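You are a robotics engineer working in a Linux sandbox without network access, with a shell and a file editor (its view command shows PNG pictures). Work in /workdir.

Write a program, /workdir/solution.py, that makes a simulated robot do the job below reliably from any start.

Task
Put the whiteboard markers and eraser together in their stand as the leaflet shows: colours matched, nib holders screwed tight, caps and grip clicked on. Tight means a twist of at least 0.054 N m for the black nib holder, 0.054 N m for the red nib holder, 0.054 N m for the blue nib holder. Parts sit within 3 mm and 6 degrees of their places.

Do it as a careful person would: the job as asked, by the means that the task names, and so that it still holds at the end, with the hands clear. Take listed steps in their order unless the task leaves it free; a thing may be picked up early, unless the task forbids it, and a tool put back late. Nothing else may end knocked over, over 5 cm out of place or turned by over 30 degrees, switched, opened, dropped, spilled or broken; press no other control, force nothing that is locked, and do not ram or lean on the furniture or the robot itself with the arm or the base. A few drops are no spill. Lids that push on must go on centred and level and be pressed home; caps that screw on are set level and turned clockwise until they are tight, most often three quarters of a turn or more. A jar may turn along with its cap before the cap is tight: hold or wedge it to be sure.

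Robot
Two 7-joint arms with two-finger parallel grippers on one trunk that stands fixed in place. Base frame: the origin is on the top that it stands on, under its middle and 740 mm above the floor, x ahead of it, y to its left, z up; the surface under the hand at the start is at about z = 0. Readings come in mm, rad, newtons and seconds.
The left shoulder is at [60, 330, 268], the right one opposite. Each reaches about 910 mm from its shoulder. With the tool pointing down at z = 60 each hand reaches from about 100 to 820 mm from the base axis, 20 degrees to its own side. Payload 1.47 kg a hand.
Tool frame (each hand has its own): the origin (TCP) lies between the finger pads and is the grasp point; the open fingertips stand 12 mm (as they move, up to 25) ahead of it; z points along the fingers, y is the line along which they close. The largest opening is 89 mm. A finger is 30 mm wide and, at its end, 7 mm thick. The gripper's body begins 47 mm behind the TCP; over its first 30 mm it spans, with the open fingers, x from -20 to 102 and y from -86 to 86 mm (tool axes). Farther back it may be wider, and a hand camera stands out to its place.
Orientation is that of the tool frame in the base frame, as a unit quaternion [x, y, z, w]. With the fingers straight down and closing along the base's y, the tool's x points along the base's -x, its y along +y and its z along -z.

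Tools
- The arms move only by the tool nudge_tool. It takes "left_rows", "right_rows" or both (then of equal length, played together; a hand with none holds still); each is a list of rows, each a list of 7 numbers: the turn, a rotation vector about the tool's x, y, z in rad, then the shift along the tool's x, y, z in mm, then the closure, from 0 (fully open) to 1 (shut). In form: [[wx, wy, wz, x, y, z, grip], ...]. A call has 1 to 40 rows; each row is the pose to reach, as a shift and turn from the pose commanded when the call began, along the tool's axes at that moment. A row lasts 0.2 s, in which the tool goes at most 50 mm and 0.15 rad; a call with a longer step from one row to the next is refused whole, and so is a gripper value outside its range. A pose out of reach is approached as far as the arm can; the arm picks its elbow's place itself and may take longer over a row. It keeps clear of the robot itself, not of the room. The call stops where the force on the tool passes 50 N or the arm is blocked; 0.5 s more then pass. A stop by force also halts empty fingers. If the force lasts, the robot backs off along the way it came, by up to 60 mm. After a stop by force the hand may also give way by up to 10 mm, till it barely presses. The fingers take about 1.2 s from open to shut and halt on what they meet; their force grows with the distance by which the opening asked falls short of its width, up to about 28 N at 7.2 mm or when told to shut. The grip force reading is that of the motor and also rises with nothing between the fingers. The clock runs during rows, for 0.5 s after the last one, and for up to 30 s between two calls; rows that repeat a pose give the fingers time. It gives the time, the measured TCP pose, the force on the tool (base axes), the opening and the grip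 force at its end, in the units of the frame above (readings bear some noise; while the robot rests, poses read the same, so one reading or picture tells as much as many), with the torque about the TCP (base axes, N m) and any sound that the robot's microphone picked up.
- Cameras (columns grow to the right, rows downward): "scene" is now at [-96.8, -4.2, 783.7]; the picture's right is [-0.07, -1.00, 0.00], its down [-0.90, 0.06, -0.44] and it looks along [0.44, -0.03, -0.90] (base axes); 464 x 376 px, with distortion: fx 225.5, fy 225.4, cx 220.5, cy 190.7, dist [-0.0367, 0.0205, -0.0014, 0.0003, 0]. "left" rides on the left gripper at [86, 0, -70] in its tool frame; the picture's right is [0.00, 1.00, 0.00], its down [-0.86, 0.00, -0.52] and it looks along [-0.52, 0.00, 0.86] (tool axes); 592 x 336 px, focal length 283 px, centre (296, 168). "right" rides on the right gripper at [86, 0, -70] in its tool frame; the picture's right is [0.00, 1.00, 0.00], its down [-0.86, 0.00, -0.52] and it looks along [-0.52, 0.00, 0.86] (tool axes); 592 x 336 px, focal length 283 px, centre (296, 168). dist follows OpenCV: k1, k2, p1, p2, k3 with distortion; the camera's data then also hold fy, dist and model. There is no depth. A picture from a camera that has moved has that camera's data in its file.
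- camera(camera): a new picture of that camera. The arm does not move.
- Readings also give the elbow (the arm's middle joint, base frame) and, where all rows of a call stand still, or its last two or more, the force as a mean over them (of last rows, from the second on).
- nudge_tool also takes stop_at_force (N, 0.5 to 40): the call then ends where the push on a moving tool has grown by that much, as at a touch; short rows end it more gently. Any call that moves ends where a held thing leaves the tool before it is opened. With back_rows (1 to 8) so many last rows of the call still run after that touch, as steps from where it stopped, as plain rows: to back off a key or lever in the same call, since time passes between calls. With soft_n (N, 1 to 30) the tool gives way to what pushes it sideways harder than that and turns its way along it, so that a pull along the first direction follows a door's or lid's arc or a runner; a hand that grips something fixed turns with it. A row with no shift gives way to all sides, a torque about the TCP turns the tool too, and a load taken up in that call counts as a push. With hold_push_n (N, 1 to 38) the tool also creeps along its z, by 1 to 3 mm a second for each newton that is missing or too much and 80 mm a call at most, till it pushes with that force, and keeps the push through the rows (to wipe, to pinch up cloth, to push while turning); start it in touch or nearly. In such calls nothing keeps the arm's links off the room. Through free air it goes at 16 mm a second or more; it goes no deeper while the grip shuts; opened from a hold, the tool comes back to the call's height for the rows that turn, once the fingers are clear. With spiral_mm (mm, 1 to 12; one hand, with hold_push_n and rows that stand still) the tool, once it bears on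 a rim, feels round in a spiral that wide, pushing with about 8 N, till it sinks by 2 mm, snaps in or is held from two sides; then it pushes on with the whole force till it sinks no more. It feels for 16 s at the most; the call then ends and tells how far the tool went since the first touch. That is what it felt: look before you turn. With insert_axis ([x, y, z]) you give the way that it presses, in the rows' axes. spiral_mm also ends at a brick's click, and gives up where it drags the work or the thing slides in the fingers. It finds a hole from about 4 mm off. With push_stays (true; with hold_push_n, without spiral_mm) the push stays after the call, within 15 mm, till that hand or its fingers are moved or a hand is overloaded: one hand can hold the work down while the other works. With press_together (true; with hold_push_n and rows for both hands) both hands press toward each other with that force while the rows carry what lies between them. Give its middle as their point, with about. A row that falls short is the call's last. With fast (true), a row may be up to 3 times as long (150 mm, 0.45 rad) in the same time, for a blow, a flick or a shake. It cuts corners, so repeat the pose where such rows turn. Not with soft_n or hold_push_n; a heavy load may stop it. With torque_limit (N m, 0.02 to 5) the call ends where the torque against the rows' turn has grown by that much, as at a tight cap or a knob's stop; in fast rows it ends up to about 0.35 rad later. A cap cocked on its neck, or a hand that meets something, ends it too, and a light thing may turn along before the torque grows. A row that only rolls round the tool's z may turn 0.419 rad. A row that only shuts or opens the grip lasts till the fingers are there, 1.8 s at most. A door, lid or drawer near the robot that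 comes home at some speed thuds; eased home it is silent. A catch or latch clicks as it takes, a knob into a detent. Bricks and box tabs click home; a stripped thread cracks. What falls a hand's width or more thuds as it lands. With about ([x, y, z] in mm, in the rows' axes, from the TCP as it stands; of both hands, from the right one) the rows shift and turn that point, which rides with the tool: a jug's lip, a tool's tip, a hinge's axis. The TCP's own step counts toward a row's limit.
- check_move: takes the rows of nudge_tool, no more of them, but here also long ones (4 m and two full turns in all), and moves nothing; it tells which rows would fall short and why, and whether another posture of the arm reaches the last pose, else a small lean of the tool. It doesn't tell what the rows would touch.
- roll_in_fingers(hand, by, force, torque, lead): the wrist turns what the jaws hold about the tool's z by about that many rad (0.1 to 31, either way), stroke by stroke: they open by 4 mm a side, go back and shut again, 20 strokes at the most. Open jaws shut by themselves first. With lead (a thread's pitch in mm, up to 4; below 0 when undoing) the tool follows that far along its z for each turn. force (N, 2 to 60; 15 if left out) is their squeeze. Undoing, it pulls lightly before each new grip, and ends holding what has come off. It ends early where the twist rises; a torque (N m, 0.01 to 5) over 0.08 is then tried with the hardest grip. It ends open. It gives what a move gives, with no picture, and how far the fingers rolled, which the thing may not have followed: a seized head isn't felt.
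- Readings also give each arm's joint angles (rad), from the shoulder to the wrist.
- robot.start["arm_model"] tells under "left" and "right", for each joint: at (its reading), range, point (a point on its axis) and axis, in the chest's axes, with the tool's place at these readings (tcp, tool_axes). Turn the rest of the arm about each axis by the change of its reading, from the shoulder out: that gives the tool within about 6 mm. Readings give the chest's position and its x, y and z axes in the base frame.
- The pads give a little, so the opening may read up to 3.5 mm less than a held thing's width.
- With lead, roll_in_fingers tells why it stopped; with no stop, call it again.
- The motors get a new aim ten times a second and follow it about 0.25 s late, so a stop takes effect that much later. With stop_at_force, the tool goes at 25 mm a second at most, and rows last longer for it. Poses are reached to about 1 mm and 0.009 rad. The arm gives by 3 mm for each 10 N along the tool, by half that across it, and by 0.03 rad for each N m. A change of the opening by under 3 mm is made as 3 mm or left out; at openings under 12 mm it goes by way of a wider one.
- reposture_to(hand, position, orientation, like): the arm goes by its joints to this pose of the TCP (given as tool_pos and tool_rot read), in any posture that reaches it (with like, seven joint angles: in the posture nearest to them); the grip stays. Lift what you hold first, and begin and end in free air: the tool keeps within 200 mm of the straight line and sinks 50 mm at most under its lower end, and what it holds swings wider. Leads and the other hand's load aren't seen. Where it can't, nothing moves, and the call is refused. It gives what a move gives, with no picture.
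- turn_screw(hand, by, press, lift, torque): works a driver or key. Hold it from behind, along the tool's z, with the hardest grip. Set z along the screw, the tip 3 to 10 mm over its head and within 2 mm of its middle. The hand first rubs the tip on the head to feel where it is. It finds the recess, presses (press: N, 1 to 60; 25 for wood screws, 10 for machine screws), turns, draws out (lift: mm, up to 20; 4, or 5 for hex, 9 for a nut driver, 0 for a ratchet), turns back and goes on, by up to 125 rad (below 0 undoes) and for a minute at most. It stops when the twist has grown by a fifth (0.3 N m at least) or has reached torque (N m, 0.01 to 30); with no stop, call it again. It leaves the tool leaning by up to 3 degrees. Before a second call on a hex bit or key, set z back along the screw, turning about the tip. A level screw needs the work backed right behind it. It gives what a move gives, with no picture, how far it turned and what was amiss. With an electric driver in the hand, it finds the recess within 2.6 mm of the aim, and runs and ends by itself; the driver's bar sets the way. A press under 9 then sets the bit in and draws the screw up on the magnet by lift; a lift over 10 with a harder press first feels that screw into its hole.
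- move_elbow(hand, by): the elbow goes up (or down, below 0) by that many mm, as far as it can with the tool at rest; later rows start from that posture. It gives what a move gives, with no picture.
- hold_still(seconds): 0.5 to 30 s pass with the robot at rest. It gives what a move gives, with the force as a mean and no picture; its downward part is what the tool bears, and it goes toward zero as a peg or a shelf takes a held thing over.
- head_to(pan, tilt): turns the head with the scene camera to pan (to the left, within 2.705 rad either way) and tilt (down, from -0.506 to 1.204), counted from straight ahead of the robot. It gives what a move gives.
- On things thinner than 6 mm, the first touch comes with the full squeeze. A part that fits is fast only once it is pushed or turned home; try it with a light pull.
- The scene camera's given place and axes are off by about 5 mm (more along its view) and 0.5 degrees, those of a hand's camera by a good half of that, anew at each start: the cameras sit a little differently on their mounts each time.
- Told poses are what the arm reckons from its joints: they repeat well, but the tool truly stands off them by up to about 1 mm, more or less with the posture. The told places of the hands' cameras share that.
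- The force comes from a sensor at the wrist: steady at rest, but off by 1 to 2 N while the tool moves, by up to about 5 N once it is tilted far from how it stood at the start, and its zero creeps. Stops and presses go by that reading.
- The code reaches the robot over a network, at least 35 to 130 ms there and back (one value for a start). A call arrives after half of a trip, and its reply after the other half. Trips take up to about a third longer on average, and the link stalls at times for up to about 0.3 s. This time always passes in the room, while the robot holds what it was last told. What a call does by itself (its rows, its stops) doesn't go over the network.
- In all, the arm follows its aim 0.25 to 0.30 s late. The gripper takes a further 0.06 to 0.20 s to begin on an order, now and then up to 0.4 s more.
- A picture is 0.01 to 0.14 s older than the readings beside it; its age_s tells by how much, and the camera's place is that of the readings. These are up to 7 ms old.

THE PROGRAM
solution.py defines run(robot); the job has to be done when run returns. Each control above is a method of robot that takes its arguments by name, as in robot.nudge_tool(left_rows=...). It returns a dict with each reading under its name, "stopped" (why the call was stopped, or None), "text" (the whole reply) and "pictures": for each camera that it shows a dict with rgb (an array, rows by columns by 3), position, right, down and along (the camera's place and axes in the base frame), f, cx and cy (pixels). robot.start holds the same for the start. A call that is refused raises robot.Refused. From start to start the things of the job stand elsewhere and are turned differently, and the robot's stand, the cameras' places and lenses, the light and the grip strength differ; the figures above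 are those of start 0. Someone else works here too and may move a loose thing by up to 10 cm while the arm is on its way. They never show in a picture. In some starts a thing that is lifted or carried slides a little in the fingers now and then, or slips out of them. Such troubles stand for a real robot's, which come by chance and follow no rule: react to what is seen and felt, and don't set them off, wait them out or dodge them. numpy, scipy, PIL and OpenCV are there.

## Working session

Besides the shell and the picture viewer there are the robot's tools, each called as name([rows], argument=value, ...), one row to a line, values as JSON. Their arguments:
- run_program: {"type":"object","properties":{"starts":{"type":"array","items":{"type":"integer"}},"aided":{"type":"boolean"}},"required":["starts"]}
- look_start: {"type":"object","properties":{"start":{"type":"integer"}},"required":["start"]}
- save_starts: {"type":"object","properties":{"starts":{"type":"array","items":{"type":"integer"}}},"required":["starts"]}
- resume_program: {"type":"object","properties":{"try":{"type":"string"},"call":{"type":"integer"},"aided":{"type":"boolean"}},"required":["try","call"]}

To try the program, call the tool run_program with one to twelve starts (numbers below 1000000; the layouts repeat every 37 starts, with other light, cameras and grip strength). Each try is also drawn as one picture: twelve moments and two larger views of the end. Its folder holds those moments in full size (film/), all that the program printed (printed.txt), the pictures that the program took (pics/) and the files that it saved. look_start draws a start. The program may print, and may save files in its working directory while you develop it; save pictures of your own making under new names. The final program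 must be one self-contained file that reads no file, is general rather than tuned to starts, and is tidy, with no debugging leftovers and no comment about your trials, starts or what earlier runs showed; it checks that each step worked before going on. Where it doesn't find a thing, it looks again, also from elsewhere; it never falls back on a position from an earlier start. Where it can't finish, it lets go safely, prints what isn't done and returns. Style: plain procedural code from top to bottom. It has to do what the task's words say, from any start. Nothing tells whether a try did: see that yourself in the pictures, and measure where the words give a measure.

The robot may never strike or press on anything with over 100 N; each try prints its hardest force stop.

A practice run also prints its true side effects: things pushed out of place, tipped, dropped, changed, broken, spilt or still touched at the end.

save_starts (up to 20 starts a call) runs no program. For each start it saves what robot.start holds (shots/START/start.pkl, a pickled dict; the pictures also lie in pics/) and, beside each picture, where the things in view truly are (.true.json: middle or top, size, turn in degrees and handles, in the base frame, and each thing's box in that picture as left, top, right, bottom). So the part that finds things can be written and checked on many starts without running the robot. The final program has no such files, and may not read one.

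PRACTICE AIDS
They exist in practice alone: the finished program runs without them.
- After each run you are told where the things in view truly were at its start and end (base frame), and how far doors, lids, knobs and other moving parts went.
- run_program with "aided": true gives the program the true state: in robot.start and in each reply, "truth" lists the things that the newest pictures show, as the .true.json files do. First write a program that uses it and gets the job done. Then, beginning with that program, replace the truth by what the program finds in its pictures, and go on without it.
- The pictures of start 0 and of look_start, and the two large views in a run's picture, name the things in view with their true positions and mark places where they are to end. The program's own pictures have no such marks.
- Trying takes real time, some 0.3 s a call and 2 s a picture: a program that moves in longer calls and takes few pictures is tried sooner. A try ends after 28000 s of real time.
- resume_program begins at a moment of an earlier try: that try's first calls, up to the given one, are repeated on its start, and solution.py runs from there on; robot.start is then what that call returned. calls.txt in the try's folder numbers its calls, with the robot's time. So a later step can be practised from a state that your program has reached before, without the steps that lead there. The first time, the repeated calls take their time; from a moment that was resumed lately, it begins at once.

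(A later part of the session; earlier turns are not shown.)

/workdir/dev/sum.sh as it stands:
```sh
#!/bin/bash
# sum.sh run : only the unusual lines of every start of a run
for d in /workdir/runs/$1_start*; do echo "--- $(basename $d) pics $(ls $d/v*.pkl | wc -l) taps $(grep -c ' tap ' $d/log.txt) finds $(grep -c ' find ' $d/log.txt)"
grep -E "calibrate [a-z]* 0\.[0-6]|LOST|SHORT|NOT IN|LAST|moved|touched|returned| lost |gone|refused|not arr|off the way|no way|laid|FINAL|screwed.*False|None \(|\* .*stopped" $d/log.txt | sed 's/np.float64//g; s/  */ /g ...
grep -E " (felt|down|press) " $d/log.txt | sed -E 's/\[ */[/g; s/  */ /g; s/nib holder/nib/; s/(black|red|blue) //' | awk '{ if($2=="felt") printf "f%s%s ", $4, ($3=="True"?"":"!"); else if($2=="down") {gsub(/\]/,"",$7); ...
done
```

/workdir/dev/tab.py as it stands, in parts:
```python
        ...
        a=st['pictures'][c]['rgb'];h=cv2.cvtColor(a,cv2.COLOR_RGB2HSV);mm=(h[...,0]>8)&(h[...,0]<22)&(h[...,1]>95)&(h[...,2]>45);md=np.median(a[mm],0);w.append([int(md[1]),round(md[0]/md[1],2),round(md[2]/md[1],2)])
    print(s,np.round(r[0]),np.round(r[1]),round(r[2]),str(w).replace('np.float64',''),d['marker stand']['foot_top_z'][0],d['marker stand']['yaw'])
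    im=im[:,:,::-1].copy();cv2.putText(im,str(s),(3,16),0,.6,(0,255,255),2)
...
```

run_program(starts=[701,738,482,519,710,713,716,720,724,728], aided=true)

```text
start 701: the program ran to its end; ended at 1424 s after 891 calls; force stops 0; side effects: none; picture: runs/056_start701/film.png
truly, at the start (base frame, mm): marker stand middle [252.0, -91.0, 18.0], turned -93.0 degrees; black marker barrel middle [312.0, 390.0, 48.0], turned -121.0 degrees; black ink cartridge middle [332.0, 314.0, 49.0], turned -121.0 degrees; red marker barrel middle [284.0, 343.0, 48.0], turned -121.0 degrees; red ink cartridge middle [388.0, 409.0, 49.0], turned -121.0 degrees; blue marker barrel middle [340.0, 438.0, 48.0], turned -121.0 degrees; blue ink cartridge middle [360.0, 362.0, 49.0], turned -121.0 degrees; felt pad middle [422.0, -103.0, 9.0], turned -114.0 degrees; black nib holder middle [463.0, -256.0, 9.0], turned 2.0 degrees; black marker cap middle [80.0, -86.0, 11.0], turned 87.0 degrees; red nib holder middle [51.0, -242.0, 9.0], turned 4.0 degrees; red marker cap middle [110.0, 47.0, 11.0], turned 58.0 degrees; blue nib holder middle [325.0, -338.0, 9.0], turned 93.0 degrees; blue marker cap middle [162.0, 86.0, 11.0], turned -114.0 degrees; eraser grip middle [419.0, 83.0, 10.0], turned 112.0 degrees; leaflet middle [635.0, -4.0, 133.0], turned -90.0 degrees
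truly, at the end (base frame, mm): marker stand middle [252.0, -91.0, 18.0], turned -93.0 degrees; black marker barrel middle [266.0, 29.0, 51.0], turned 7.0 degrees; red marker barrel middle [263.0, -29.0, 51.0], turned 1.0 degrees; blue marker barrel middle [260.0, -87.0, 51.0], turned -57.0 degrees; felt pad middle [249.0, -178.0, 40.0], turned -93.0 degrees; black marker cap middle [266.0, 29.0, 123.0], turned 28.0 degrees; red marker cap middle [263.0, -29.0, 123.0], turned 140.0 degrees; blue nib holder middle [260.0, -87.0, 110.0], turned 173.0 degrees; blue marker cap middle [260.0, -87.0, 123.0], turned 138.0 degrees; eraser grip middle [249.0, -178.0, 55.0], turned 87.0 degrees
The markers and the eraser are together in their stand.

start 738: the program ran to its end; ended at 1270 s after 811 calls; force stops 0; side effects: none; picture: runs/056_start738/film.png
truly, at the start (base frame, mm): marker stand middle [252.0, -91.0, 18.0], turned -93.0 degrees; black marker barrel middle [312.0, 390.0, 48.0], turned -121.0 degrees; black ink cartridge middle [332.0, 315.0, 49.0], turned -121.0 degrees; red marker barrel middle [284.0, 343.0, 48.0], turned -121.0 degrees; red ink cartridge middle [388.0, 409.0, 49.0], turned -121.0 degrees; blue marker barrel middle [340.0, 438.0, 48.0], turned -121.0 degrees; blue ink cartridge middle [360.0, 362.0, 49.0], turned -121.0 degrees; felt pad middle [422.0, -103.0, 9.0], turned -114.0 degrees; black nib holder middle [463.0, -256.0, 9.0], turned 2.0 degrees; black marker cap middle [80.0, -86.0, 11.0], turned 87.0 degrees; red nib holder middle [51.0, -242.0, 9.0], turned 4.0 degrees; red marker cap middle [110.0, 47.0, 11.0], turned 58.0 degrees; blue nib holder middle [326.0, -338.0, 9.0], turned 93.0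 degrees; blue marker cap middle [162.0, 86.0, 11.0], turned -114.0 degrees; eraser grip middle [419.0, 83.0, 10.0], turned 112.0 degrees; leaflet middle [635.0, -4.0, 133.0], turned -90.0 degrees
truly, at the end (base frame, mm): marker stand middle [252.0, -91.0, 18.0], turned -93.0 degrees; black marker barrel middle [265.0, 29.0, 51.0], turned 36.0 degrees; red marker barrel middle [263.0, -29.0, 51.0], turned -1.0 degrees; blue marker barrel middle [260.0, -87.0, 51.0], turned -66.0 degrees; felt pad middle [248.0, -178.0, 40.0], turned -93.0 degrees; black nib holder middle [265.0, 29.0, 110.0], turned 170.0 degrees; black marker cap middle [265.0, 29.0, 123.0], turned 18.0 degrees; red nib holder middle [263.0, -29.0, 110.0], turned -165.0 degrees; red marker cap middle [263.0, -29.0, 123.0], turned -175.0 degrees; blue nib holder middle [260.0, -87.0, 110.0], turned -180.0 degrees; blue marker cap middle [260.0, -87.0, 123.0], turned 134.0 degrees; eraser grip middle [248.0, -178.0, 55.0], turned 87.0 degrees
The markers and the eraser are together in their stand.

start 482: the program ran to its end; ended at 2391 s after 1824 calls; force stops 0; side effects: none; picture: runs/056_start482/film.png
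truly, at the start (base frame, mm): marker stand middle [186.0, -234.0, 18.0], turned 97.0 degrees; black marker barrel middle [183.0, -515.0, 48.0], turned 89.0 degrees; black ink cartridge middle [128.0, -459.0, 49.0], turned 89.0 degrees; red marker barrel middle [184.0, -460.0, 48.0], turned 89.0 degrees; red ink cartridge middle [126.0, -569.0, 49.0], turned 89.0 degrees; blue marker barrel middle [182.0, -570.0, 48.0], turned 89.0 degrees; blue ink cartridge middle [127.0, -514.0, 49.0], turned 89.0 degrees; felt pad middle [376.0, -12.0, 9.0], turned -101.0 degrees; black nib holder middle [158.0, -39.0, 9.0], turned -176.0 degrees; black marker cap middle [93.0, 80.0, 11.0], turned -17.0 degrees; red nib holder middle [79.0, -38.0, 9.0], turned 167.0 degrees; red marker cap middle [-35.0, -108.0, 11.0], turned -61.0 degrees; blue nib holder middle [350.0, 114.0, 9.0], turned -47.0 degrees; blue marker cap middle [11.0, -234.0, 11.0], turned 88.0 degrees; eraser grip middle [190.0, 88.0, 10.0], turned -58.0 degrees; refill rack middle [155.0, -515.0, 15.0], turned 89.0 degrees
truly, at the end (base frame, mm): marker stand middle [186.0, -234.0, 18.0], turned 97.0 degrees; black marker barrel middle [191.0, -354.0, 51.0], turned 38.0 degrees; red marker barrel middle [185.0, -296.0, 51.0], turned -150.0 degrees; blue marker barrel middle [178.0, -239.0, 51.0], turned 8.0 degrees; felt pad middle [175.0, -146.0, 40.0], turned 97.0 degrees; black nib holder middle [191.0, -354.0, 110.0], turned 39.0 degrees; black marker cap middle [191.0, -354.0, 123.0], turned -82.0 degrees; red nib holder middle [185.0, -296.0, 110.0], turned 80.0 degrees; red marker cap middle [185.0, -296.0, 123.0], turned 49.0 degrees; blue nib holder middle [178.0, -239.0, 110.0], turned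 -151.0 degrees; blue marker cap middle [178.0, -239.0, 123.0], turned 31.0 degrees; eraser grip middle [175.0, -146.0, 55.0], turned 97.0 degrees
The markers and the eraser are together in their stand.

start 519: the program ran to its end; ended at 1978 s after 1464 calls; force stops 0; side effects: none; picture: runs/056_start519/film.png
truly, at the start (base frame, mm): marker stand middle [186.0, -234.0, 18.0], turned 97.0 degrees; black marker barrel middle [183.0, -515.0, 48.0], turned 89.0 degrees; black ink cartridge middle [128.0, -459.0, 49.0], turned 89.0 degrees; red marker barrel middle [184.0, -460.0, 48.0], turned 89.0 degrees; red ink cartridge middle [126.0, -569.0, 49.0], turned 89.0 degrees; blue marker barrel middle [182.0, -570.0, 48.0], turned 89.0 degrees; blue ink cartridge middle [127.0, -514.0, 49.0], turned 89.0 degrees; felt pad middle [376.0, -12.0, 9.0], turned -101.0 degrees; black nib holder middle [158.0, -39.0, 9.0], turned -176.0 degrees; black marker cap middle [93.0, 80.0, 11.0], turned -17.0 degrees; red nib holder middle [79.0, -38.0, 9.0], turned 167.0 degrees; red marker cap middle [-35.0, -108.0, 11.0], turned -61.0 degrees; blue nib holder middle [350.0, 114.0, 9.0], turned -47.0 degrees; blue marker cap middle [11.0, -234.0, 11.0], turned 88.0 degrees; eraser grip middle [190.0, 88.0, 10.0], turned -58.0 degrees; refill rack middle [155.0, -515.0, 15.0], turned 89.0 degrees
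truly, at the end (base frame, mm): marker stand middle [186.0, -233.0, 18.0], turned 97.0 degrees; black marker barrel middle [191.0, -354.0, 51.0], turned -107.0 degrees; red marker barrel middle [185.0, -296.0, 51.0], turned -168.0 degrees; blue marker barrel middle [178.0, -238.0, 51.0], turned 53.0 degrees; felt pad middle [175.0, -145.0, 40.0], turned 96.0 degrees; red marker cap middle [185.0, -296.0, 123.0], turned 33.0 degrees; blue nib holder middle [178.0, -238.0, 110.0], turned -120.0 degrees; blue marker cap middle [178.0, -238.0, 123.0], turned 64.0 degrees; eraser grip middle [175.0, -145.0, 55.0], turned 96.0 degrees
The markers and the eraser are together in their stand.

start 710: the program ran to its end; ended at 1198 s after 785 calls; force stops 0; side effects: none; picture: runs/056_start710/film.png
truly, at the start (base frame, mm): marker stand middle [318.0, 179.0, 18.0], turned -171.0 degrees; black marker barrel middle [189.0, 359.0, 48.0], turned -64.0 degrees; black ink cartridge middle [264.0, 334.0, 49.0], turned -64.0 degrees; red marker barrel middle [213.0, 309.0, 48.0], turned -64.0 degrees; red ink cartridge middle [215.0, 433.0, 49.0], turned -64.0 degrees; blue marker barrel middle [165.0, 408.0, 48.0], turned -64.0 degrees; blue ink cartridge middle [239.0, 383.0, 49.0], turned -64.0 degrees; felt pad middle [387.0, -40.0, 9.0], turned 163.0 degrees; black nib holder middle [314.0, -262.0, 9.0], turned 146.0 degrees; black marker cap middle [143.0, -71.0, 11.0], turned -151.0 degrees; red nib holder middle [433.0, 70.0, 9.0], turned -2.0 degrees; red marker cap middle [294.0, -153.0, 11.0], turned 138.0 degrees; blue nib holder middle [327.0, 52.0, 9.0], turned 29.0 degrees; blue marker cap middle [152.0, 81.0, 11.0], turned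 12.0 degrees; eraser grip middle [390.0, -159.0, 10.0], turned 128.0 degrees; leaflet middle [620.0, 47.0, 133.0], turned -82.0 degrees
truly, at the end (base frame, mm): marker stand middle [318.0, 179.0, 18.0], turned -171.0 degrees; black marker barrel middle [438.0, 189.0, 51.0], turned 101.0 degrees; red marker barrel middle [380.0, 180.0, 51.0], turned 135.0 degrees; blue marker barrel middle [323.0, 172.0, 51.0], turned 14.0 degrees; felt pad middle [230.0, 166.0, 40.0], turned 9.0 degrees; black marker cap middle [438.0, 189.0, 123.0], turned -71.0 degrees; red nib holder middle [380.0, 180.0, 110.0], turned 169.0 degrees; red marker cap middle [380.0, 180.0, 123.0], turned -59.0 degrees; blue nib holder middle [323.0, 172.0, 110.0], turned 89.0 degrees; blue marker cap middle [323.0, 172.0, 123.0], turned -59.0 degrees; eraser grip middle [230.0, 166.0, 55.0], turned -171.0 degrees
The markers and the eraser are together in their stand.

start 713: the program ran to its end; ended at 1146 s after 742 calls; force stops 0; side effects: none; picture: runs/056_start713/film.png
truly, at the start (base frame, mm): marker stand middle [269.0, -17.0, 18.0], turned -96.0 degrees; black marker barrel middle [284.0, 238.0, 48.0], turned -58.0 degrees; black ink cartridge middle [361.0, 221.0, 49.0], turned -58.0 degrees; red marker barrel middle [314.0, 191.0, 48.0], turned -58.0 degrees; red ink cartridge middle [303.0, 314.0, 49.0], turned -58.0 degrees; blue marker barrel middle [255.0, 284.0, 48.0], turned -58.0 degrees; blue ink cartridge middle [332.0, 268.0, 49.0], turned -58.0 degrees; felt pad middle [396.0, 84.0, 9.0], turned 38.0 degrees; black nib holder middle [205.0, -241.0, 9.0], turned -40.0 degrees; black marker cap middle [343.0, -228.0, 11.0], turned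 -88.0 degrees; red nib holder middle [273.0, -305.0, 9.0], turned -89.0 degrees; red marker cap middle [124.0, -161.0, 11.0], turned -165.0 degrees; blue nib holder middle [164.0, -60.0, 9.0], turned 137.0 degrees; blue marker cap middle [456.0, -169.0, 11.0], turned 157.0 degrees; eraser grip middle [395.0, -405.0, 10.0], turned -46.0 degrees; refill rack middle [308.0, 253.0, 15.0], turned -58.0 degrees
truly, at the end (base frame, mm): marker stand middle [268.0, -18.0, 18.0], turned -96.0 degrees; black marker barrel middle [288.0, 101.0, 51.0], turned 127.0 degrees; red marker barrel middle [282.0, 43.0, 51.0], turned 134.0 degrees; blue marker barrel middle [276.0, -14.0, 51.0], turned 131.0 degrees; felt pad middle [259.0, -105.0, 40.0], turned -96.0 degrees; black marker cap middle [288.0, 101.0, 123.0], turned -109.0 degrees; red marker cap middle [282.0, 43.0, 123.0], turned -148.0 degrees; blue nib holder middle [276.0, -14.0, 110.0], turned 164.0 degrees; blue marker cap middle [276.0, -14.0, 123.0], turned 163.0 degrees; eraser grip middle [259.0, -105.0, 55.0], turned -96.0 degrees
The markers and the eraser are together in their stand.

start 716: the program ran to its end; ended at 1864 s after 1226 calls; force stops 1, the hardest at 50 N; side effects: none; picture: runs/056_start716/film.png
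truly, at the start (base frame, mm): marker stand middle [329.0, -253.0, 18.0], turned 101.0 degrees; black marker barrel middle [154.0, -68.0, 48.0], turned -82.0 degrees; black ink cartridge middle [217.0, -115.0, 49.0], turned -82.0 degrees; red marker barrel middle [161.0, -122.0, 48.0], turned -82.0 degrees; red ink cartridge middle [202.0, -6.0, 49.0], turned -82.0 degrees; blue marker barrel middle [146.0, -13.0, 48.0], turned -82.0 degrees; blue ink cartridge middle [209.0, -60.0, 49.0], turned -82.0 degrees; felt pad middle [431.0, -550.0, 9.0], turned -4.0 degrees; black nib holder middle [209.0, -497.0, 9.0], turned -159.0 degrees; black marker cap middle [463.0, -444.0, 11.0], turned -163.0 degrees; red nib holder middle [32.0, -569.0, 9.0], turned -48.0 degrees; red marker cap middle [142.0, -214.0, 11.0], turned 55.0 degrees; blue nib holder middle [185.0, -322.0, 9.0], turned 164.0 degrees; blue marker cap middle [55.0, -439.0, 11.0], turned -36.0 degrees; eraser grip middle [306.0, -491.0, 10.0], turned 153.0 degrees; leaflet middle [529.0, -79.0, 133.0], turned -85.0 degrees
truly, at the end (base frame, mm): marker stand middle [329.0, -253.0, 18.0], turned 101.0 degrees; black marker barrel middle [343.0, -373.0, 51.0], turned 66.0 degrees; red marker barrel middle [333.0, -315.0, 51.0], turned -164.0 degrees; blue marker barrel middle [322.0, -259.0, 51.0], turned 134.0 degrees; felt pad middle [313.0, -166.0, 40.0], turned 101.0 degrees; black marker cap middle [343.0, -373.0, 123.0], turned 52.0 degrees; red nib holder middle [333.0, -315.0, 110.0], turned -40.0 degrees; red marker cap middle [142.0, -214.0, 11.0], turned 55.0 degrees; blue marker cap middle [322.0, -259.0, 123.0], turned 90.0 degrees; eraser grip middle [313.0, -166.0, 55.0], turned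 -79.0 degrees
Not done: red cap

start 720: the program ran to its end; ended at 1065 s after 695 calls; force stops 0; side effects: none; picture: runs/056_start720/film.png
truly, at the start (base frame, mm): marker stand middle [271.0, -41.0, 18.0], turned 80.0 degrees; black marker barrel middle [241.0, 268.0, 48.0], turned -73.0 degrees; black ink cartridge middle [311.0, 232.0, 49.0], turned -73.0 degrees; red marker barrel middle [257.0, 216.0, 48.0], turned -73.0 degrees; red ink cartridge middle [279.0, 337.0, 49.0], turned -73.0 degrees; blue marker barrel middle [225.0, 321.0, 48.0], turned -73.0 degrees; blue ink cartridge middle [295.0, 285.0, 49.0], turned -73.0 degrees; felt pad middle [408.0, 0.0, 9.0], turned -2.0 degrees; black nib holder middle [173.0, -287.0, 9.0], turned -49.0 degrees; black marker cap middle [347.0, -279.0, 11.0], turned 164.0 degrees; red nib holder middle [52.0, -194.0, 9.0], turned -89.0 degrees; red marker cap middle [106.0, -23.0, 11.0], turned -132.0 degrees; blue nib holder middle [167.0, -224.0, 9.0], turned -125.0 degrees; blue marker cap middle [319.0, -339.0, 11.0], turned 88.0 degrees; eraser grip middle [491.0, -218.0, 10.0], turned 46.0 degrees; refill rack middle [268.0, 276.0, 15.0], turned -73.0 degrees
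truly, at the end (base frame, mm): marker stand middle [271.0, -41.0, 18.0], turned 80.0 degrees; black marker barrel middle [243.0, -158.0, 51.0], turned -107.0 degrees; red marker barrel middle [253.0, -101.0, 51.0], turned 77.0 degrees; blue marker barrel middle [263.0, -44.0, 51.0], turned 148.0 degrees; felt pad middle [287.0, 45.0, 40.0], turned 80.0 degrees; black marker cap middle [243.0, -158.0, 123.0], turned -39.0 degrees; red marker cap middle [253.0, -101.0, 123.0], turned 142.0 degrees; blue marker cap middle [263.0, -44.0, 123.0], turned 149.0 degrees; eraser grip middle [287.0, 45.0, 55.0], turned 80.0 degrees
The markers and the eraser are together in their stand.

start 724: the program ran to its end; ended at 1008 s after 648 calls; force stops 0; side effects: none; picture: runs/056_start724/film.png
truly, at the start (base frame, mm): marker stand middle [273.0, 163.0, 18.0], turned 13.0 degrees; black marker barrel middle [284.0, 341.0, 48.0], turned -82.0 degrees; black ink cartridge middle [348.0, 295.0, 49.0], turned -82.0 degrees; red marker barrel middle [292.0, 287.0, 48.0], turned -82.0 degrees; blue ink cartridge middle [340.0, 349.0, 49.0], turned -82.0 degrees; felt pad middle [313.0, 12.0, 9.0], turned 161.0 degrees; black nib holder middle [433.0, -281.0, 9.0], turned 164.0 degrees; black marker cap middle [429.0, 38.0, 11.0], turned -43.0 degrees; red nib holder middle [179.0, -109.0, 9.0], turned -123.0 degrees; red marker cap middle [329.0, -206.0, 11.0], turned -170.0 degrees; blue nib holder middle [256.0, -251.0, 9.0], turned -58.0 degrees; blue marker cap middle [482.0, -127.0, 11.0], turned -38.0 degrees; eraser grip middle [351.0, -106.0, 10.0], turned -162.0 degrees; leaflet middle [599.0, 198.0, 133.0], turned -94.0 degrees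; refill rack middle [312.0, 345.0, 15.0], turned -82.0 degrees
truly, at the end (base frame, mm): marker stand middle [273.0, 161.0, 18.0], turned 13.0 degrees; black marker barrel middle [154.0, 142.0, 51.0], turned -163.0 degrees; red marker barrel middle [210.0, 155.0, 51.0], turned 136.0 degrees; red ink cartridge middle [211.0, 156.0, 56.0], turned 50.0 degrees; blue marker barrel middle [267.0, 168.0, 51.0], turned -170.0 degrees; black nib holder middle [154.0, 142.0, 110.0], turned -174.0 degrees; black marker cap middle [154.0, 142.0, 123.0], turned -47.0 degrees; red nib holder middle [210.0, 155.0, 110.0], turned -132.0 degrees; red marker cap middle [210.0, 155.0, 123.0], turned -38.0 degrees; blue marker cap middle [267.0, 168.0, 123.0], turned -48.0 degrees; eraser grip middle [358.0, 181.0, 55.0], turned -167.0 degrees
The markers and the eraser are together in their stand.

start 728: the program ran to its end; ended at 1127 s after 780 calls; force stops 0; side effects: none; picture: runs/056_start728/film.png
truly, at the start (base frame, mm): marker stand middle [275.0, 250.0, 18.0], turned -90.0 degrees; black marker barrel middle [170.0, 509.0, 48.0], turned -96.0 degrees; black ink cartridge middle [220.0, 448.0, 49.0], turned -96.0 degrees; red marker barrel middle [165.0, 454.0, 48.0], turned -96.0 degrees; red ink cartridge middle [231.0, 558.0, 49.0], turned -96.0 degrees; blue marker barrel middle [175.0, 563.0, 48.0], turned -96.0 degrees; blue ink cartridge middle [226.0, 503.0, 49.0], turned -96.0 degrees; felt pad middle [440.0, 270.0, 9.0], turned -66.0 degrees; black nib holder middle [244.0, -37.0, 9.0], turned 167.0 degrees; black marker cap middle [151.0, -53.0, 11.0], turned 143.0 degrees; red nib holder middle [167.0, 115.0,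 9.0], turned -39.0 degrees; red marker cap middle [145.0, 175.0, 11.0], turned 148.0 degrees; blue nib holder middle [389.0, 148.0, 9.0], turned 34.0 degrees; blue marker cap middle [439.0, 6.0, 11.0], turned 143.0 degrees; eraser grip middle [353.0, 28.0, 10.0], turned 56.0 degrees; refill rack middle [198.0, 506.0, 15.0], turned -96.0 degrees
truly, at the end (base frame, mm): marker stand middle [275.0, 250.0, 18.0], turned -90.0 degrees; black marker barrel middle [283.0, 370.0, 51.0], turned 79.0 degrees; red marker barrel middle [283.0, 312.0, 51.0], turned -64.0 degrees; blue marker barrel middle [283.0, 254.0, 51.0], turned 27.0 degrees; felt pad middle [274.0, 161.0, 40.0], turned -90.0 degrees; black nib holder middle [283.0, 370.0, 110.0], turned 142.0 degrees; black marker cap middle [283.0, 370.0, 123.0], turned 80.0 degrees; red nib holder middle [283.0, 312.0, 110.0], turned 95.0 degrees; red marker cap middle [283.0, 312.0, 123.0], turned -80.0 degrees; blue nib holder middle [283.0, 254.0, 110.0], turned 73.0 degrees; blue marker cap middle [283.0, 254.0, 123.0], turned -59.0 degrees; eraser grip middle [274.0, 161.0, 55.0], turned -90.0 degrees
The markers and the eraser are together in their stand.
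```

```bash
cd /workdir; N=30 W=130 dev/sum.sh 056 2>&1 | cut -c1-260 | head -150
```

```text
--- 056_start482 pics 92 taps 57 finds 9
 0.0 calibrate left 0.30 [-0.19 1.82 -3.01]
 84.8 *  (right hand): it sank and bears again, or is held from two sides []
 150.0 *  (right hand): it sank and bears again, or is held from two sides []
 219.7 *  (right hand): it sank and bears again, or is held from two sides []
 396.0 plan black nib holder None (1.5, (0.18), (0.57))
 438.5 laid black nib holder [ 312.46 -149.87 14.79]
 885.9 screwed black nib holder False [('barrel', -140.0, [8.0, 94.0], 0), ('holder', -139.0, [88.0, 132.0], 0)]
1092.2 plan red nib holder None (0.0, (0.47), (0.76))
1126.2 laid red nib holder [ 333.43 -146.47 14.79]
1760.3 plan black cap None (0.0, (0.39), (0.74))
1799.0 laid black cap [334.41 99.22 10.5 ]
1857.9 off the way left None [-2.26 -0.01 0.53 1.1 0.02 1.91 1.05] [-1.63 -0.01 -0.09 1.1 0.02 1.91 1.05]
1866.2 off the way left None [ 0.16 0.01 -0.1 1.65 0.14 1.54 0.87] [-0.57 0.01 0.64 1.66 0.13 1.53 0.88]
1872.3 plan red cap None (0.0, (0.46), (0.76))
1898.3 laid red cap [331.08 124.19 10.5 ]
1931.9 no way right [-2.08 0.1 -0.02 1.55 0. 1.35 -0.55] [ 0.4 -0.25 0. 1.55 0. 1.7 -0.55]
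1931.9 no way right [-2.08 0.1 -0.02 1.55 0. 1.35 -0.55] [ 0.8 -0.25 0. 1.55 0. 1.7 -0.55]
1931.9 no way right [-2.08 0.1 -0.02 1.55 0. 1.35 -0.55] [ 0. -0.25 0. 1.55 0. 1.7 -0.55]
1992.1 no way right [ 0.39 -0.25 0. 1.55 0. 1.7 -0.56] [-1.6 0.1 0. 1.55 0. 1.35 -0.56]
1992.1 no way right [ 0.39 -0.25 0. 1.55 0. 1.7 -0.56] [-1.6 -0.25 0. 1.55 0. 1.7 -0.56]
1992.1 no way right [ 0.39 -0.25 0. 1.55 0. 1.7 -0.56] [-2.1 0.1 0. 1.55 0. 1.35 -0.56]
2022.1 plan blue cap None (0.0, (0.44), (0.63))
2048.3 laid blue cap [308.87 95.86 10.5 ]
2079.3 no way right [-1.54 0.09 -0.06 1.56 0.01 1.35 -0.56] [ 0.8 0.1 0. 1.55 0. 1.35 -0.56]
2079.3 no way right [-1.54 0.09 -0.06 1.56 0.01 1.35 -0.56] [ 0.8 -0.25 0. 1.55 0. 1.7 -0.56]
2079.3 no way right [-1.54 0.09 -0.06 1.56 0.01 1.35 -0.56] [ 0.4 -0.25 0. 1.55 0. 1.7 -0.56]
2099.7 no way left [-1.57 0.1 -0.04 1.55 0. 1.35 -1.96] [ 1.06 0.4 0.38 1.59 -0.16 1.18 -0.1 ]
2099.7 not arrived left [ 1.06 0.4 0.38 1.59 -0.16 1.18 -0.1 ] [-1.57 0.1 -0.04 1.55 0. 1.35 -1.96]
2113.1 no way left [-1.57 0.1 -0.04 1.55 0. 1.35 -1.96] [ 0.86 0.47 0.64 1.57 -0.29 1.21 -1.85]
2113.1 not arrived left [ 0.86 0.47 0.64 1.57 -0.29 1.21 -1.85] [-1.57 0.1 -0.04 1.55 0. 1.35 -1.96]
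bar23 bar-0 bar28 bar-0 bar27 bar0 car0 car63 car-0 car63 car-0 f-0.4 nib1 f-1.5 nib1 nib0 f1.0 nib-1 cap-4 P1 cap-2 P1 cap-2 cap0 P1 f0.5 pad5 pad-0 f4.0 gri2 gri-0 P1 
--- 056_start519 pics 78 taps 63 finds 9
 0.0 calibrate left 0.66 [ 1.69 -3.45 2.43]
 83.4 *  (right hand): it sank and bears again, or is held from two sides []
 128.4 *  (right hand): the held thing left the tool []
 128.4 LOST red barrel [ 182.7 -462. 132.5]
 132.2 returned red barrel [ 183.41 -460.13 5. ]
 162.3 *  (right hand): it sank and bears again, or is held from two sides []
 228.1 *  (right hand): it sank and bears again, or is held from two sides []
 411.0 plan black nib holder None (1.5, (0.18), (0.55))
 448.2 laid black nib holder [ 316.8 -151.01 14.79]
 699.2 plan red nib holder None (0.0, (0.39), (0.87))
 733.5 laid red nib holder [ 336.37 -143.55 14.79]
1567.8 plan red cap None (0.2, (0.7), (0.75))
1593.5 laid red cap [331.27 124.04 10.5 ]
1626.9 no way right [-2.04 0.1 -0.07 1.55 0.01 1.35 -0.53] [ 0.4 -0.25 0. 1.55 0. 1.7 -0.53]
1626.9 no way right [-2.04 0.1 -0.07 1.55 0.01 1.35 -0.53] [ 0.8 -0.25 0. 1.55 0. 1.7 -0.53]
1626.9 no way right [-2.04 0.1 -0.07 1.55 0.01 1.35 -0.53] [ 0. -0.25 0. 1.55 0. 1.7 -0.53]
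1680.8 no way right [ 0.41 -0.25 -0. 1.55 -0.01 1.7 -0.53] [-1.6 0.1 0. 1.55 0. 1.35 -0.53]
1680.8 no way right [ 0.41 -0.25 -0. 1.55 -0.01 1.7 -0.53] [-1.6 -0.25 0. 1.55 0. 1.7 -0.53]
1680.8 no way right [ 0.41 -0.25 -0. 1.55 -0.01 1.7 -0.53] [-2.1 0.1 0. 1.55 0. 1.35 -0.53]
1716.8 plan blue cap None (0.0, (0.44), (0.63))
1742.1 laid blue cap [309.54 95.35 10.5 ]
1772.3 no way right [-1.51 0.1 -0.1 1.55 0.01 1.35 -0.54] [ 0.8 0.1 0. 1.55 0. 1.35 -0.54]
1772.3 no way right [-1.51 0.1 -0.1 1.55 0.01 1.35 -0.54] [ 0.8 -0.25 0. 1.55 0. 1.7 -0.54]
1772.3 no way right [-1.51 0.1 -0.1 1.55 0.01 1.35 -0.54] [ 0.4 -0.25 0. 1.55 0. 1.7 -0.54]
1831.0 no way right [ 0.73 0.1 0.07 1.54 -0.01 1.36 -0.53] [-1.6 0.1 0. 1.55 0. 1.35 -0.53]
1831.0 no way right [ 0.73 0.1 0.07 1.54 -0.01 1.36 -0.53] [-1.6 -0.25 0. 1.55 0. 1.7 -0.53]
1831.0 no way right [ 0.73 0.1 0.07 1.54 -0.01 1.36 -0.53] [-2.1 0.1 0. 1.55 0. 1.35 -0.53]
1978.1 FINAL ('', 12)
bar28 bar0 bar27 bar0 bar28 bar0 car64 car0 car0 car63 car0 f0.3 nib1 nib-0 f2.5 nib1 nib-0 f2.9 nib2 nib1 cap2 P1 cap-2 P1 cap-0 P1 f-0.2 pad0 f4.0 gri1 P1 
--- 056_start701 pics 80 taps 79 finds 15
 178.3 *  (right hand): it sank and bears again, or is held from two sides []
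 219.2 *  (left hand): it sank and bears again, or is held from two sides []
 444.9 laid blue cartridge [320. 170. 0.]
 464.5 moved blue cartridge [320. 170. 0.] [322.69 179.71 6. ]
 484.2 moved blue cartridge [322.69 179.71 6. ] [326.15 179.24 6. ]
 484.2 plan blue cartridge None (0.6, (0.69), (0.69))
 522.4 laid blue cartridge [303.61 210.83 6. ]
 723.9 plan red nib holder None (0.6, (0.39), (1.01))
 764.7 plan red nib holder None (4.8, (1.41), (1.41))
1164.1 plan red cap None (0.2, (0.4), (0.64))
1186.2 laid red cap [302.52 174.28 10.5 ]
1423.4 FINAL ('', 11)
bar-0 bar24 bar-0 bar28 bar0 car0 car70 car1 car72 car72 car66 car14 car72 car65 car0 f-0.5 nib-0 f-0.2 nib-0 f0.8 nib-0 cap-1 P1 cap-2 P1 cap15 cap-2 P1 f0.0 pad0 f0.0 gri-0 P1 
--- 056_start710 pics 72 taps 33 finds 8
 13.6 no way left [-2.5 0.1 -0.11 1.55 0.01 1.35 1.58] [ 0. -0.25 0. 1.55 0. 1.7 1.58]
 13.6 no way left [-2.5 0.1 -0.11 1.55 0.01 1.35 1.58] [ 0. -0.7 0. 1.7 0. 2. 1.58]
 13.6 no way left [-2.5 0.1 -0.11 1.55 0.01 1.35 1.58] [-0.4 -0.7 0. 1.7 0. 2. 1.58]
 103.4 *  (right hand): it sank and bears again, or is held from two sides []
 134.7 *  (right hand): it sank and bears again, or is held from two sides []
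 182.4 *  (left hand): it sank and bears again, or is held from two sides []
 470.5 plan red nib holder None (0.0, (0.7), (0.69))
 496.5 laid red nib holder [436.32 70.93 14.79]
1035.6 * reposture_to stopped (right hand): the held thing left the tool ['heard: thud']
1035.6 LOST pad [229.5 171.5 165.4]
1035.6 off the way right stopped (right hand): the held thing left the tool [ 0.65 0.38 0.64 1.96 -0.29 0.9 -1.85] [ 0.68 0.34 0.6
1066.0 plan pad None (0.0, (0.31), (0.41))
1093.5 laid pad [320. -10. 0.]
1198.4 FINAL ('', 11)
bar27 bar0 bar28 bar0 bar28 bar13 car0 car0 car67 car-0 f1.5 nib-0 f2.9 nib1 nib-0 f-0.7 nib0 cap-1 P1 cap0 P1 cap-1 P1 f2.9 pad-0 f3.2 gri-0 P1 
--- 056_start713 pics 68 taps 57 finds 10
 77.3 *  (right hand): it sank and bears again, or is held from two sides []
 146.3 *  (right hand): it sank and bears again, or is held from two sides []
 270.9 lost stand
 270.9 moved black nib holder [ 185.69 -229.2 14.79] [ 185.69 -229.2 14.79]
 290.7 lost stand
 290.7 moved black nib holder [ 185.69 -229.2 14.79] [ 185.69 -229.2 14.79]
 505.4 refused reposture_to it found no way there; nothing moved
 505.4 off the way right None [ 0.42 0.06 0.39 2.28 -1.44 0.41 -0.3 ] [-0.48 -0.02 0.59 2.36 -1.92 -0.53 0.15]
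 810.0 *  (right hand): the held thing left the tool []
 810.0 LOST black cap [ 342.8 -219.5 90.1]
1145.8 FINAL ('', 10)
bar28 bar0 bar0 bar24 bar0 car-0 car0 car-0 f-5.0! nib7 nib1 nib-0 f3.2 nib1 f-1.4 nib1 nib-0 cap-3 P1 cap15 cap-2 P1 cap-4 P1 f0.0 pad4 pad0 f-0.1 gri-0 P1 
--- 056_start716 pics 151 taps 23 finds 98
 150.6 *  (right hand): it sank and bears again, or is held from two sides []
 196.8 *  (left hand): it sank and bears again, or is held from two sides []
 238.1 refused reposture_to it found no way there; nothing moved
 238.1 off the way right None [ 0.17 -1.04 0.58 2.53 0.02 1.74 -0.72] [ 0.03 -0.97 0.36 2.1 -0.23 2.02 -1.02]
 245.0 refused reposture_to it found no way there; nothing moved
 245.0 off the way right None [ 0.28 -0.44 0.59 2.53 0.25 1.3 -0.1 ] [ 0.3 -0.34 0.84 2.61 0.37 0.98 -1.25]
 245.0 refused reposture_to it found no way there; nothing moved
 245.0 off the way right None [ 0.29 -0.39 0.71 2.57 0.31 1.14 -0.68] [ 0.3 -0.34 0.84 2.61 0.37 0.98 -1.25]
 245.0 refused reposture_to it found no way there; nothing moved
 245.0 off the way right None [ 0.29 -0.39 0.71 2.57 0.31 1.14 -0.68] [ 0.3 -0.34 0.84 2.61 0.37 0.98 -1.25]
 245.0 not arrived right [ 0.28 -0.44 0.59 2.53 0.25 1.3 -0.1 ] [ 0.3 -0.34 0.84 2.61 0.37 0.98 -1.25]
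 249.1 refused reposture_to it found no way there; nothing moved
 254.1 not arrived right [ 0.28 -0.49 0.69 2.55 0.19 1.27 -0.52] [ 0.23 -0.48 0.83 2.59 0.33 1.14 -0.93]
 258.4 refused reposture_to it found no way there; nothing moved
 258.4 off the way right None [ 0.63 -0.38 0.31 2.54 0.08 1.27 -0.17] [ 0.41 -0.54 1.18 2.85 -0.08 0.95 -0.23]
 259.8 refused reposture_to it found no way there; nothing moved
 259.8 off the way right None [ 0.63 -0.38 0.31 2.54 0.08 1.27 -0.17] [ 0.54 -0.46 0.73 2.7 -0.01 1.11 -0.2 ]
 261.0 refused reposture_to it found no way there; nothing moved
 264.3 not arrived right [ 0.63 -0.38 0.31 2.54 0.08 1.27 -0.17] [ 0.58 -0.42 0.51 2.61 0.04 1.2 -0.19]
 267.9 refused reposture_to it found no way there; nothing moved
 271.2 not arrived right [ 0.61 -0.39 0.23 2.55 0.18 1.27 0.21] [ 0.58 -0.42 0.51 2.61 0.05 1.2 -0.18]
 274.1 refused reposture_to it found no way there; nothing moved
 277.4 not arrived right [ 0.71 -0.43 0.34 2.58 -0.02 1.23 -0.56] [ 0.58 -0.42 0.51 2.61 0.05 1.2 -0.18]
 280.4 refused reposture_to it found no way there; nothing moved
 280.4 off the way right None [ 0.05 -0.73 0.73 2.74 0.45 1.58 -1.6 ] [ 0.58 -0.42 0.51 2.61 0.05 1.2 -0.18]
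 280.4 refused reposture_to it found no way there; nothing moved
 280.4 off the way right None [ 0.22 -0.38 0.76 2.69 0.57 1.39 -0.07] [ 0.58 -0.42 0.51 2.61 0.05 1.2 -0.18]
 283.9 refused reposture_to it found no way there; nothing moved
 283.9 off the way right None [-0.1 -0.61 0.82 2.55 0.53 1.39 0.1 ] [-0.08 -0.49 1.12 2.59 0.72 1.34 0.45]
 283.9 refused reposture_to it found no way there; nothing moved
bar27 bar-1 bar24 bar-0 bar0 car-1 car-0 car-0 f1.7 nib1 nib-0 f2.6 nib-0 f0.7 nib-0 cap0 P6 cap-2 P1 cap-2 P1 f0.7 pad5 pad0 f-0.6 gri-0 P1 
--- 056_start720 pics 62 taps 30 finds 7
 133.2 *  (right hand): it sank and bears again, or is held from two sides []
 400.2 plan red nib holder None (0.8, (1.14), (0.2))
 431.9 laid red nib holder [ 366.99 -146.81 14.79]
 568.1 plan blue nib holder None (0.0, (0.49), (0.64))
 601.6 laid blue nib holder [ 375.47 -150.76 14.79]
1065.3 FINAL ('', 10)
bar1 bar0 bar26 bar-2 car65 car1 car-1 car0 f1.2 nib-0 f1.9 nib-0 f2.2 nib1 cap-1 P1 cap-1 P1 cap-2 P1 f-0.2 pad4 pad0 f-0.2 gri0 P1 
--- 056_start724 pics 60 taps 26 finds 7
 141.2 *  (right hand): it sank and bears again, or is held from two sides []
1008.1 FINAL ('', 13)
bar0 bar-0 bar27 bar0 car0 car0 car0 f0.5 nib0 f-1.1 nib-0 f-0.9 nib2 nib-0 cap-2 P1 cap-2 P1 cap-2 P1 f0.2 pad4 pad-0 f-0.2 gri-0 P1 
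--- 056_start728 pics 65 taps 66 finds 8
```

```bash
cd /workdir; grep -n "===== red cap" runs/056_start716/log.txt; awk '/===== red cap/{c++} c==1' runs/056_start716/log.txt | sed 's/np.float64//g; s/  */ /g' | cut -c1-200 | head -70
```

```text
677:1220.8 ===== red cap
840:1546.9 ===== red cap
960:1730.2 ===== red cap
1220.8 ===== red cap
1238.4 picture 58 left
1238.4 tracked red cap 0.4868421052631579 0.987012987012987
1238.4 find 1 red cap spot [ 125. -225. 10.] doubt 1647
1240.0 picture 59 left
1240.0 follow stand [0. 0.18] -0.2 sup 1.00 agr 1.00 sight 0.11 r 218 steep 0.86
1240.0 noted red cap ['[-0.3 -0. -0.5]'] r 257 
1241.9 picture 60 left
1241.9 tracked red cap 0.4868421052631579 0.987012987012987
1241.9 find 1 red cap spot [ 125. -225. 10.] doubt 1647
1243.8 picture 61 left
1243.8 follow stand [-0. 0.04] 0.0 sup 1.00 agr 1.00 sight 0.11 r 218 steep 0.87
1243.8 noted red cap ['[-0.4 0.2 -0.5]'] r 257 
1245.7 picture 62 left
1245.7 tracked red cap 0.4868421052631579 0.987012987012987
1245.7 find 1 red cap spot [ 125. -225. 10.] doubt 1647
1247.5 picture 63 left
1247.5 follow stand [-1.28 -0.06] -0.2 sup 1.00 agr 1.00 sight 0.12 r 201 steep 0.94
1247.5 noted red cap ['[-0.4 0.4 -0.5]'] r 258 
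1249.2 picture 64 left
1249.2 tracked red cap 0.4868421052631579 0.987012987012987
1249.2 find 1 red cap spot [ 125. -225. 10.] doubt 1647
1251.0 picture 65 left
1251.0 follow stand [ 0. -0.08] 0.2 sup 1.00 agr 1.00 sight 0.10 r 216 steep 0.88
1251.0 noted red cap ['[-0.8 -0.3 -0.5]'] r 258 
1252.9 picture 66 left
1252.9 tracked red cap 0.4868421052631579 0.987012987012987
1252.9 find 1 red cap spot [ 125. -225. 10.] doubt 1647
1254.8 picture 67 left
1254.8 follow stand [0.26 0.16] 0.1 sup 1.00 agr 1.00 sight 0.12 r 202 steep 0.93
1254.8 noted red cap ['[-0.6 0. -0.5]'] r 259 
1256.6 picture 68 left
1256.6 tracked red cap 0.47368421052631576 0.987012987012987
1256.6 find 1 red cap spot [ 125. -225. 10.] doubt 1648
1258.4 picture 69 left
1258.4 follow stand [0. 0.02] -0.2 sup 0.98 agr 1.00 sight 0.11 r 207 steep 0.91
1258.4 noted red cap ['[-0.3 -0.5 -0.5]'] r 258 
1260.2 picture 70 left
1260.2 tracked red cap 0.4868421052631579 0.987012987012987
1260.2 find 1 red cap spot [ 125. -225. 10.] doubt 1647
1263.6 picture 71 left
1263.6 follow stand [-0.06 -0.13] 0.2 sup 1.00 agr 1.00 sight 0.07 r 195 steep 0.96
1263.6 noted red cap ['[-0.7 -0.2 -0.5]'] r 259 
1265.4 picture 72 left
1265.4 tracked red cap 0.48 0.9868421052631579
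1265.4 find 1 red cap spot [ 125. -225. 10.] doubt 1647
1267.2 picture 73 left
1267.2 follow stand [ 0. -0.3] 0.2 sup 1.00 agr 0.96 sight 0.12 r 203 steep 0.93
1267.2 noted red cap ['[-0.3 0. -0.5]'] r 258 
1269.0 picture 74 left
1269.0 tracked red cap 0.4868421052631579 0.987012987012987
1269.0 find 1 red cap spot [ 125. -225. 10.] doubt 1647
1270.8 picture 75 left
1270.8 follow stand [-0.31 0.08] 0.0 sup 1.00 agr 1.00 sight 0.12 r 202 steep 0.93
1270.8 noted red cap ['[-0.5 -0.6 -0.5]'] r 259 
1272.6 picture 76 left
1272.6 tracked red cap 0.4868421052631579 0.987012987012987
1272.6 find 1 red cap spot [ 125. -225. 10.] doubt 1647
1274.5 picture 77 left
1274.5 follow stand [0. 0.02] -0.0 sup 1.00 agr 0.96 sight 0.11 r 221 steep 0.85
1274.5 noted red cap ['[-0.1 -0. -0.5]'] r 257 
1276.4 picture 78 left
1276.4 tracked red cap 0.4868421052631579 0.987012987012987
1276.4 find 1 red cap spot [ 125. -225. 10.] doubt 1647
1278.5 picture 79 left
1278.5 follow stand [-0. -0.1] -0.0 sup 0.98 agr 1.00 sight 0.11 r 208 steep 0.91
1278.5 noted red cap ['[-0.7 -0.6 -0.5]'] r 258 
1280.3 picture 80 left
1280.3 tracked red cap 0.4868421052631579 0.987012987012987
1280.3 ===== blue cap
```

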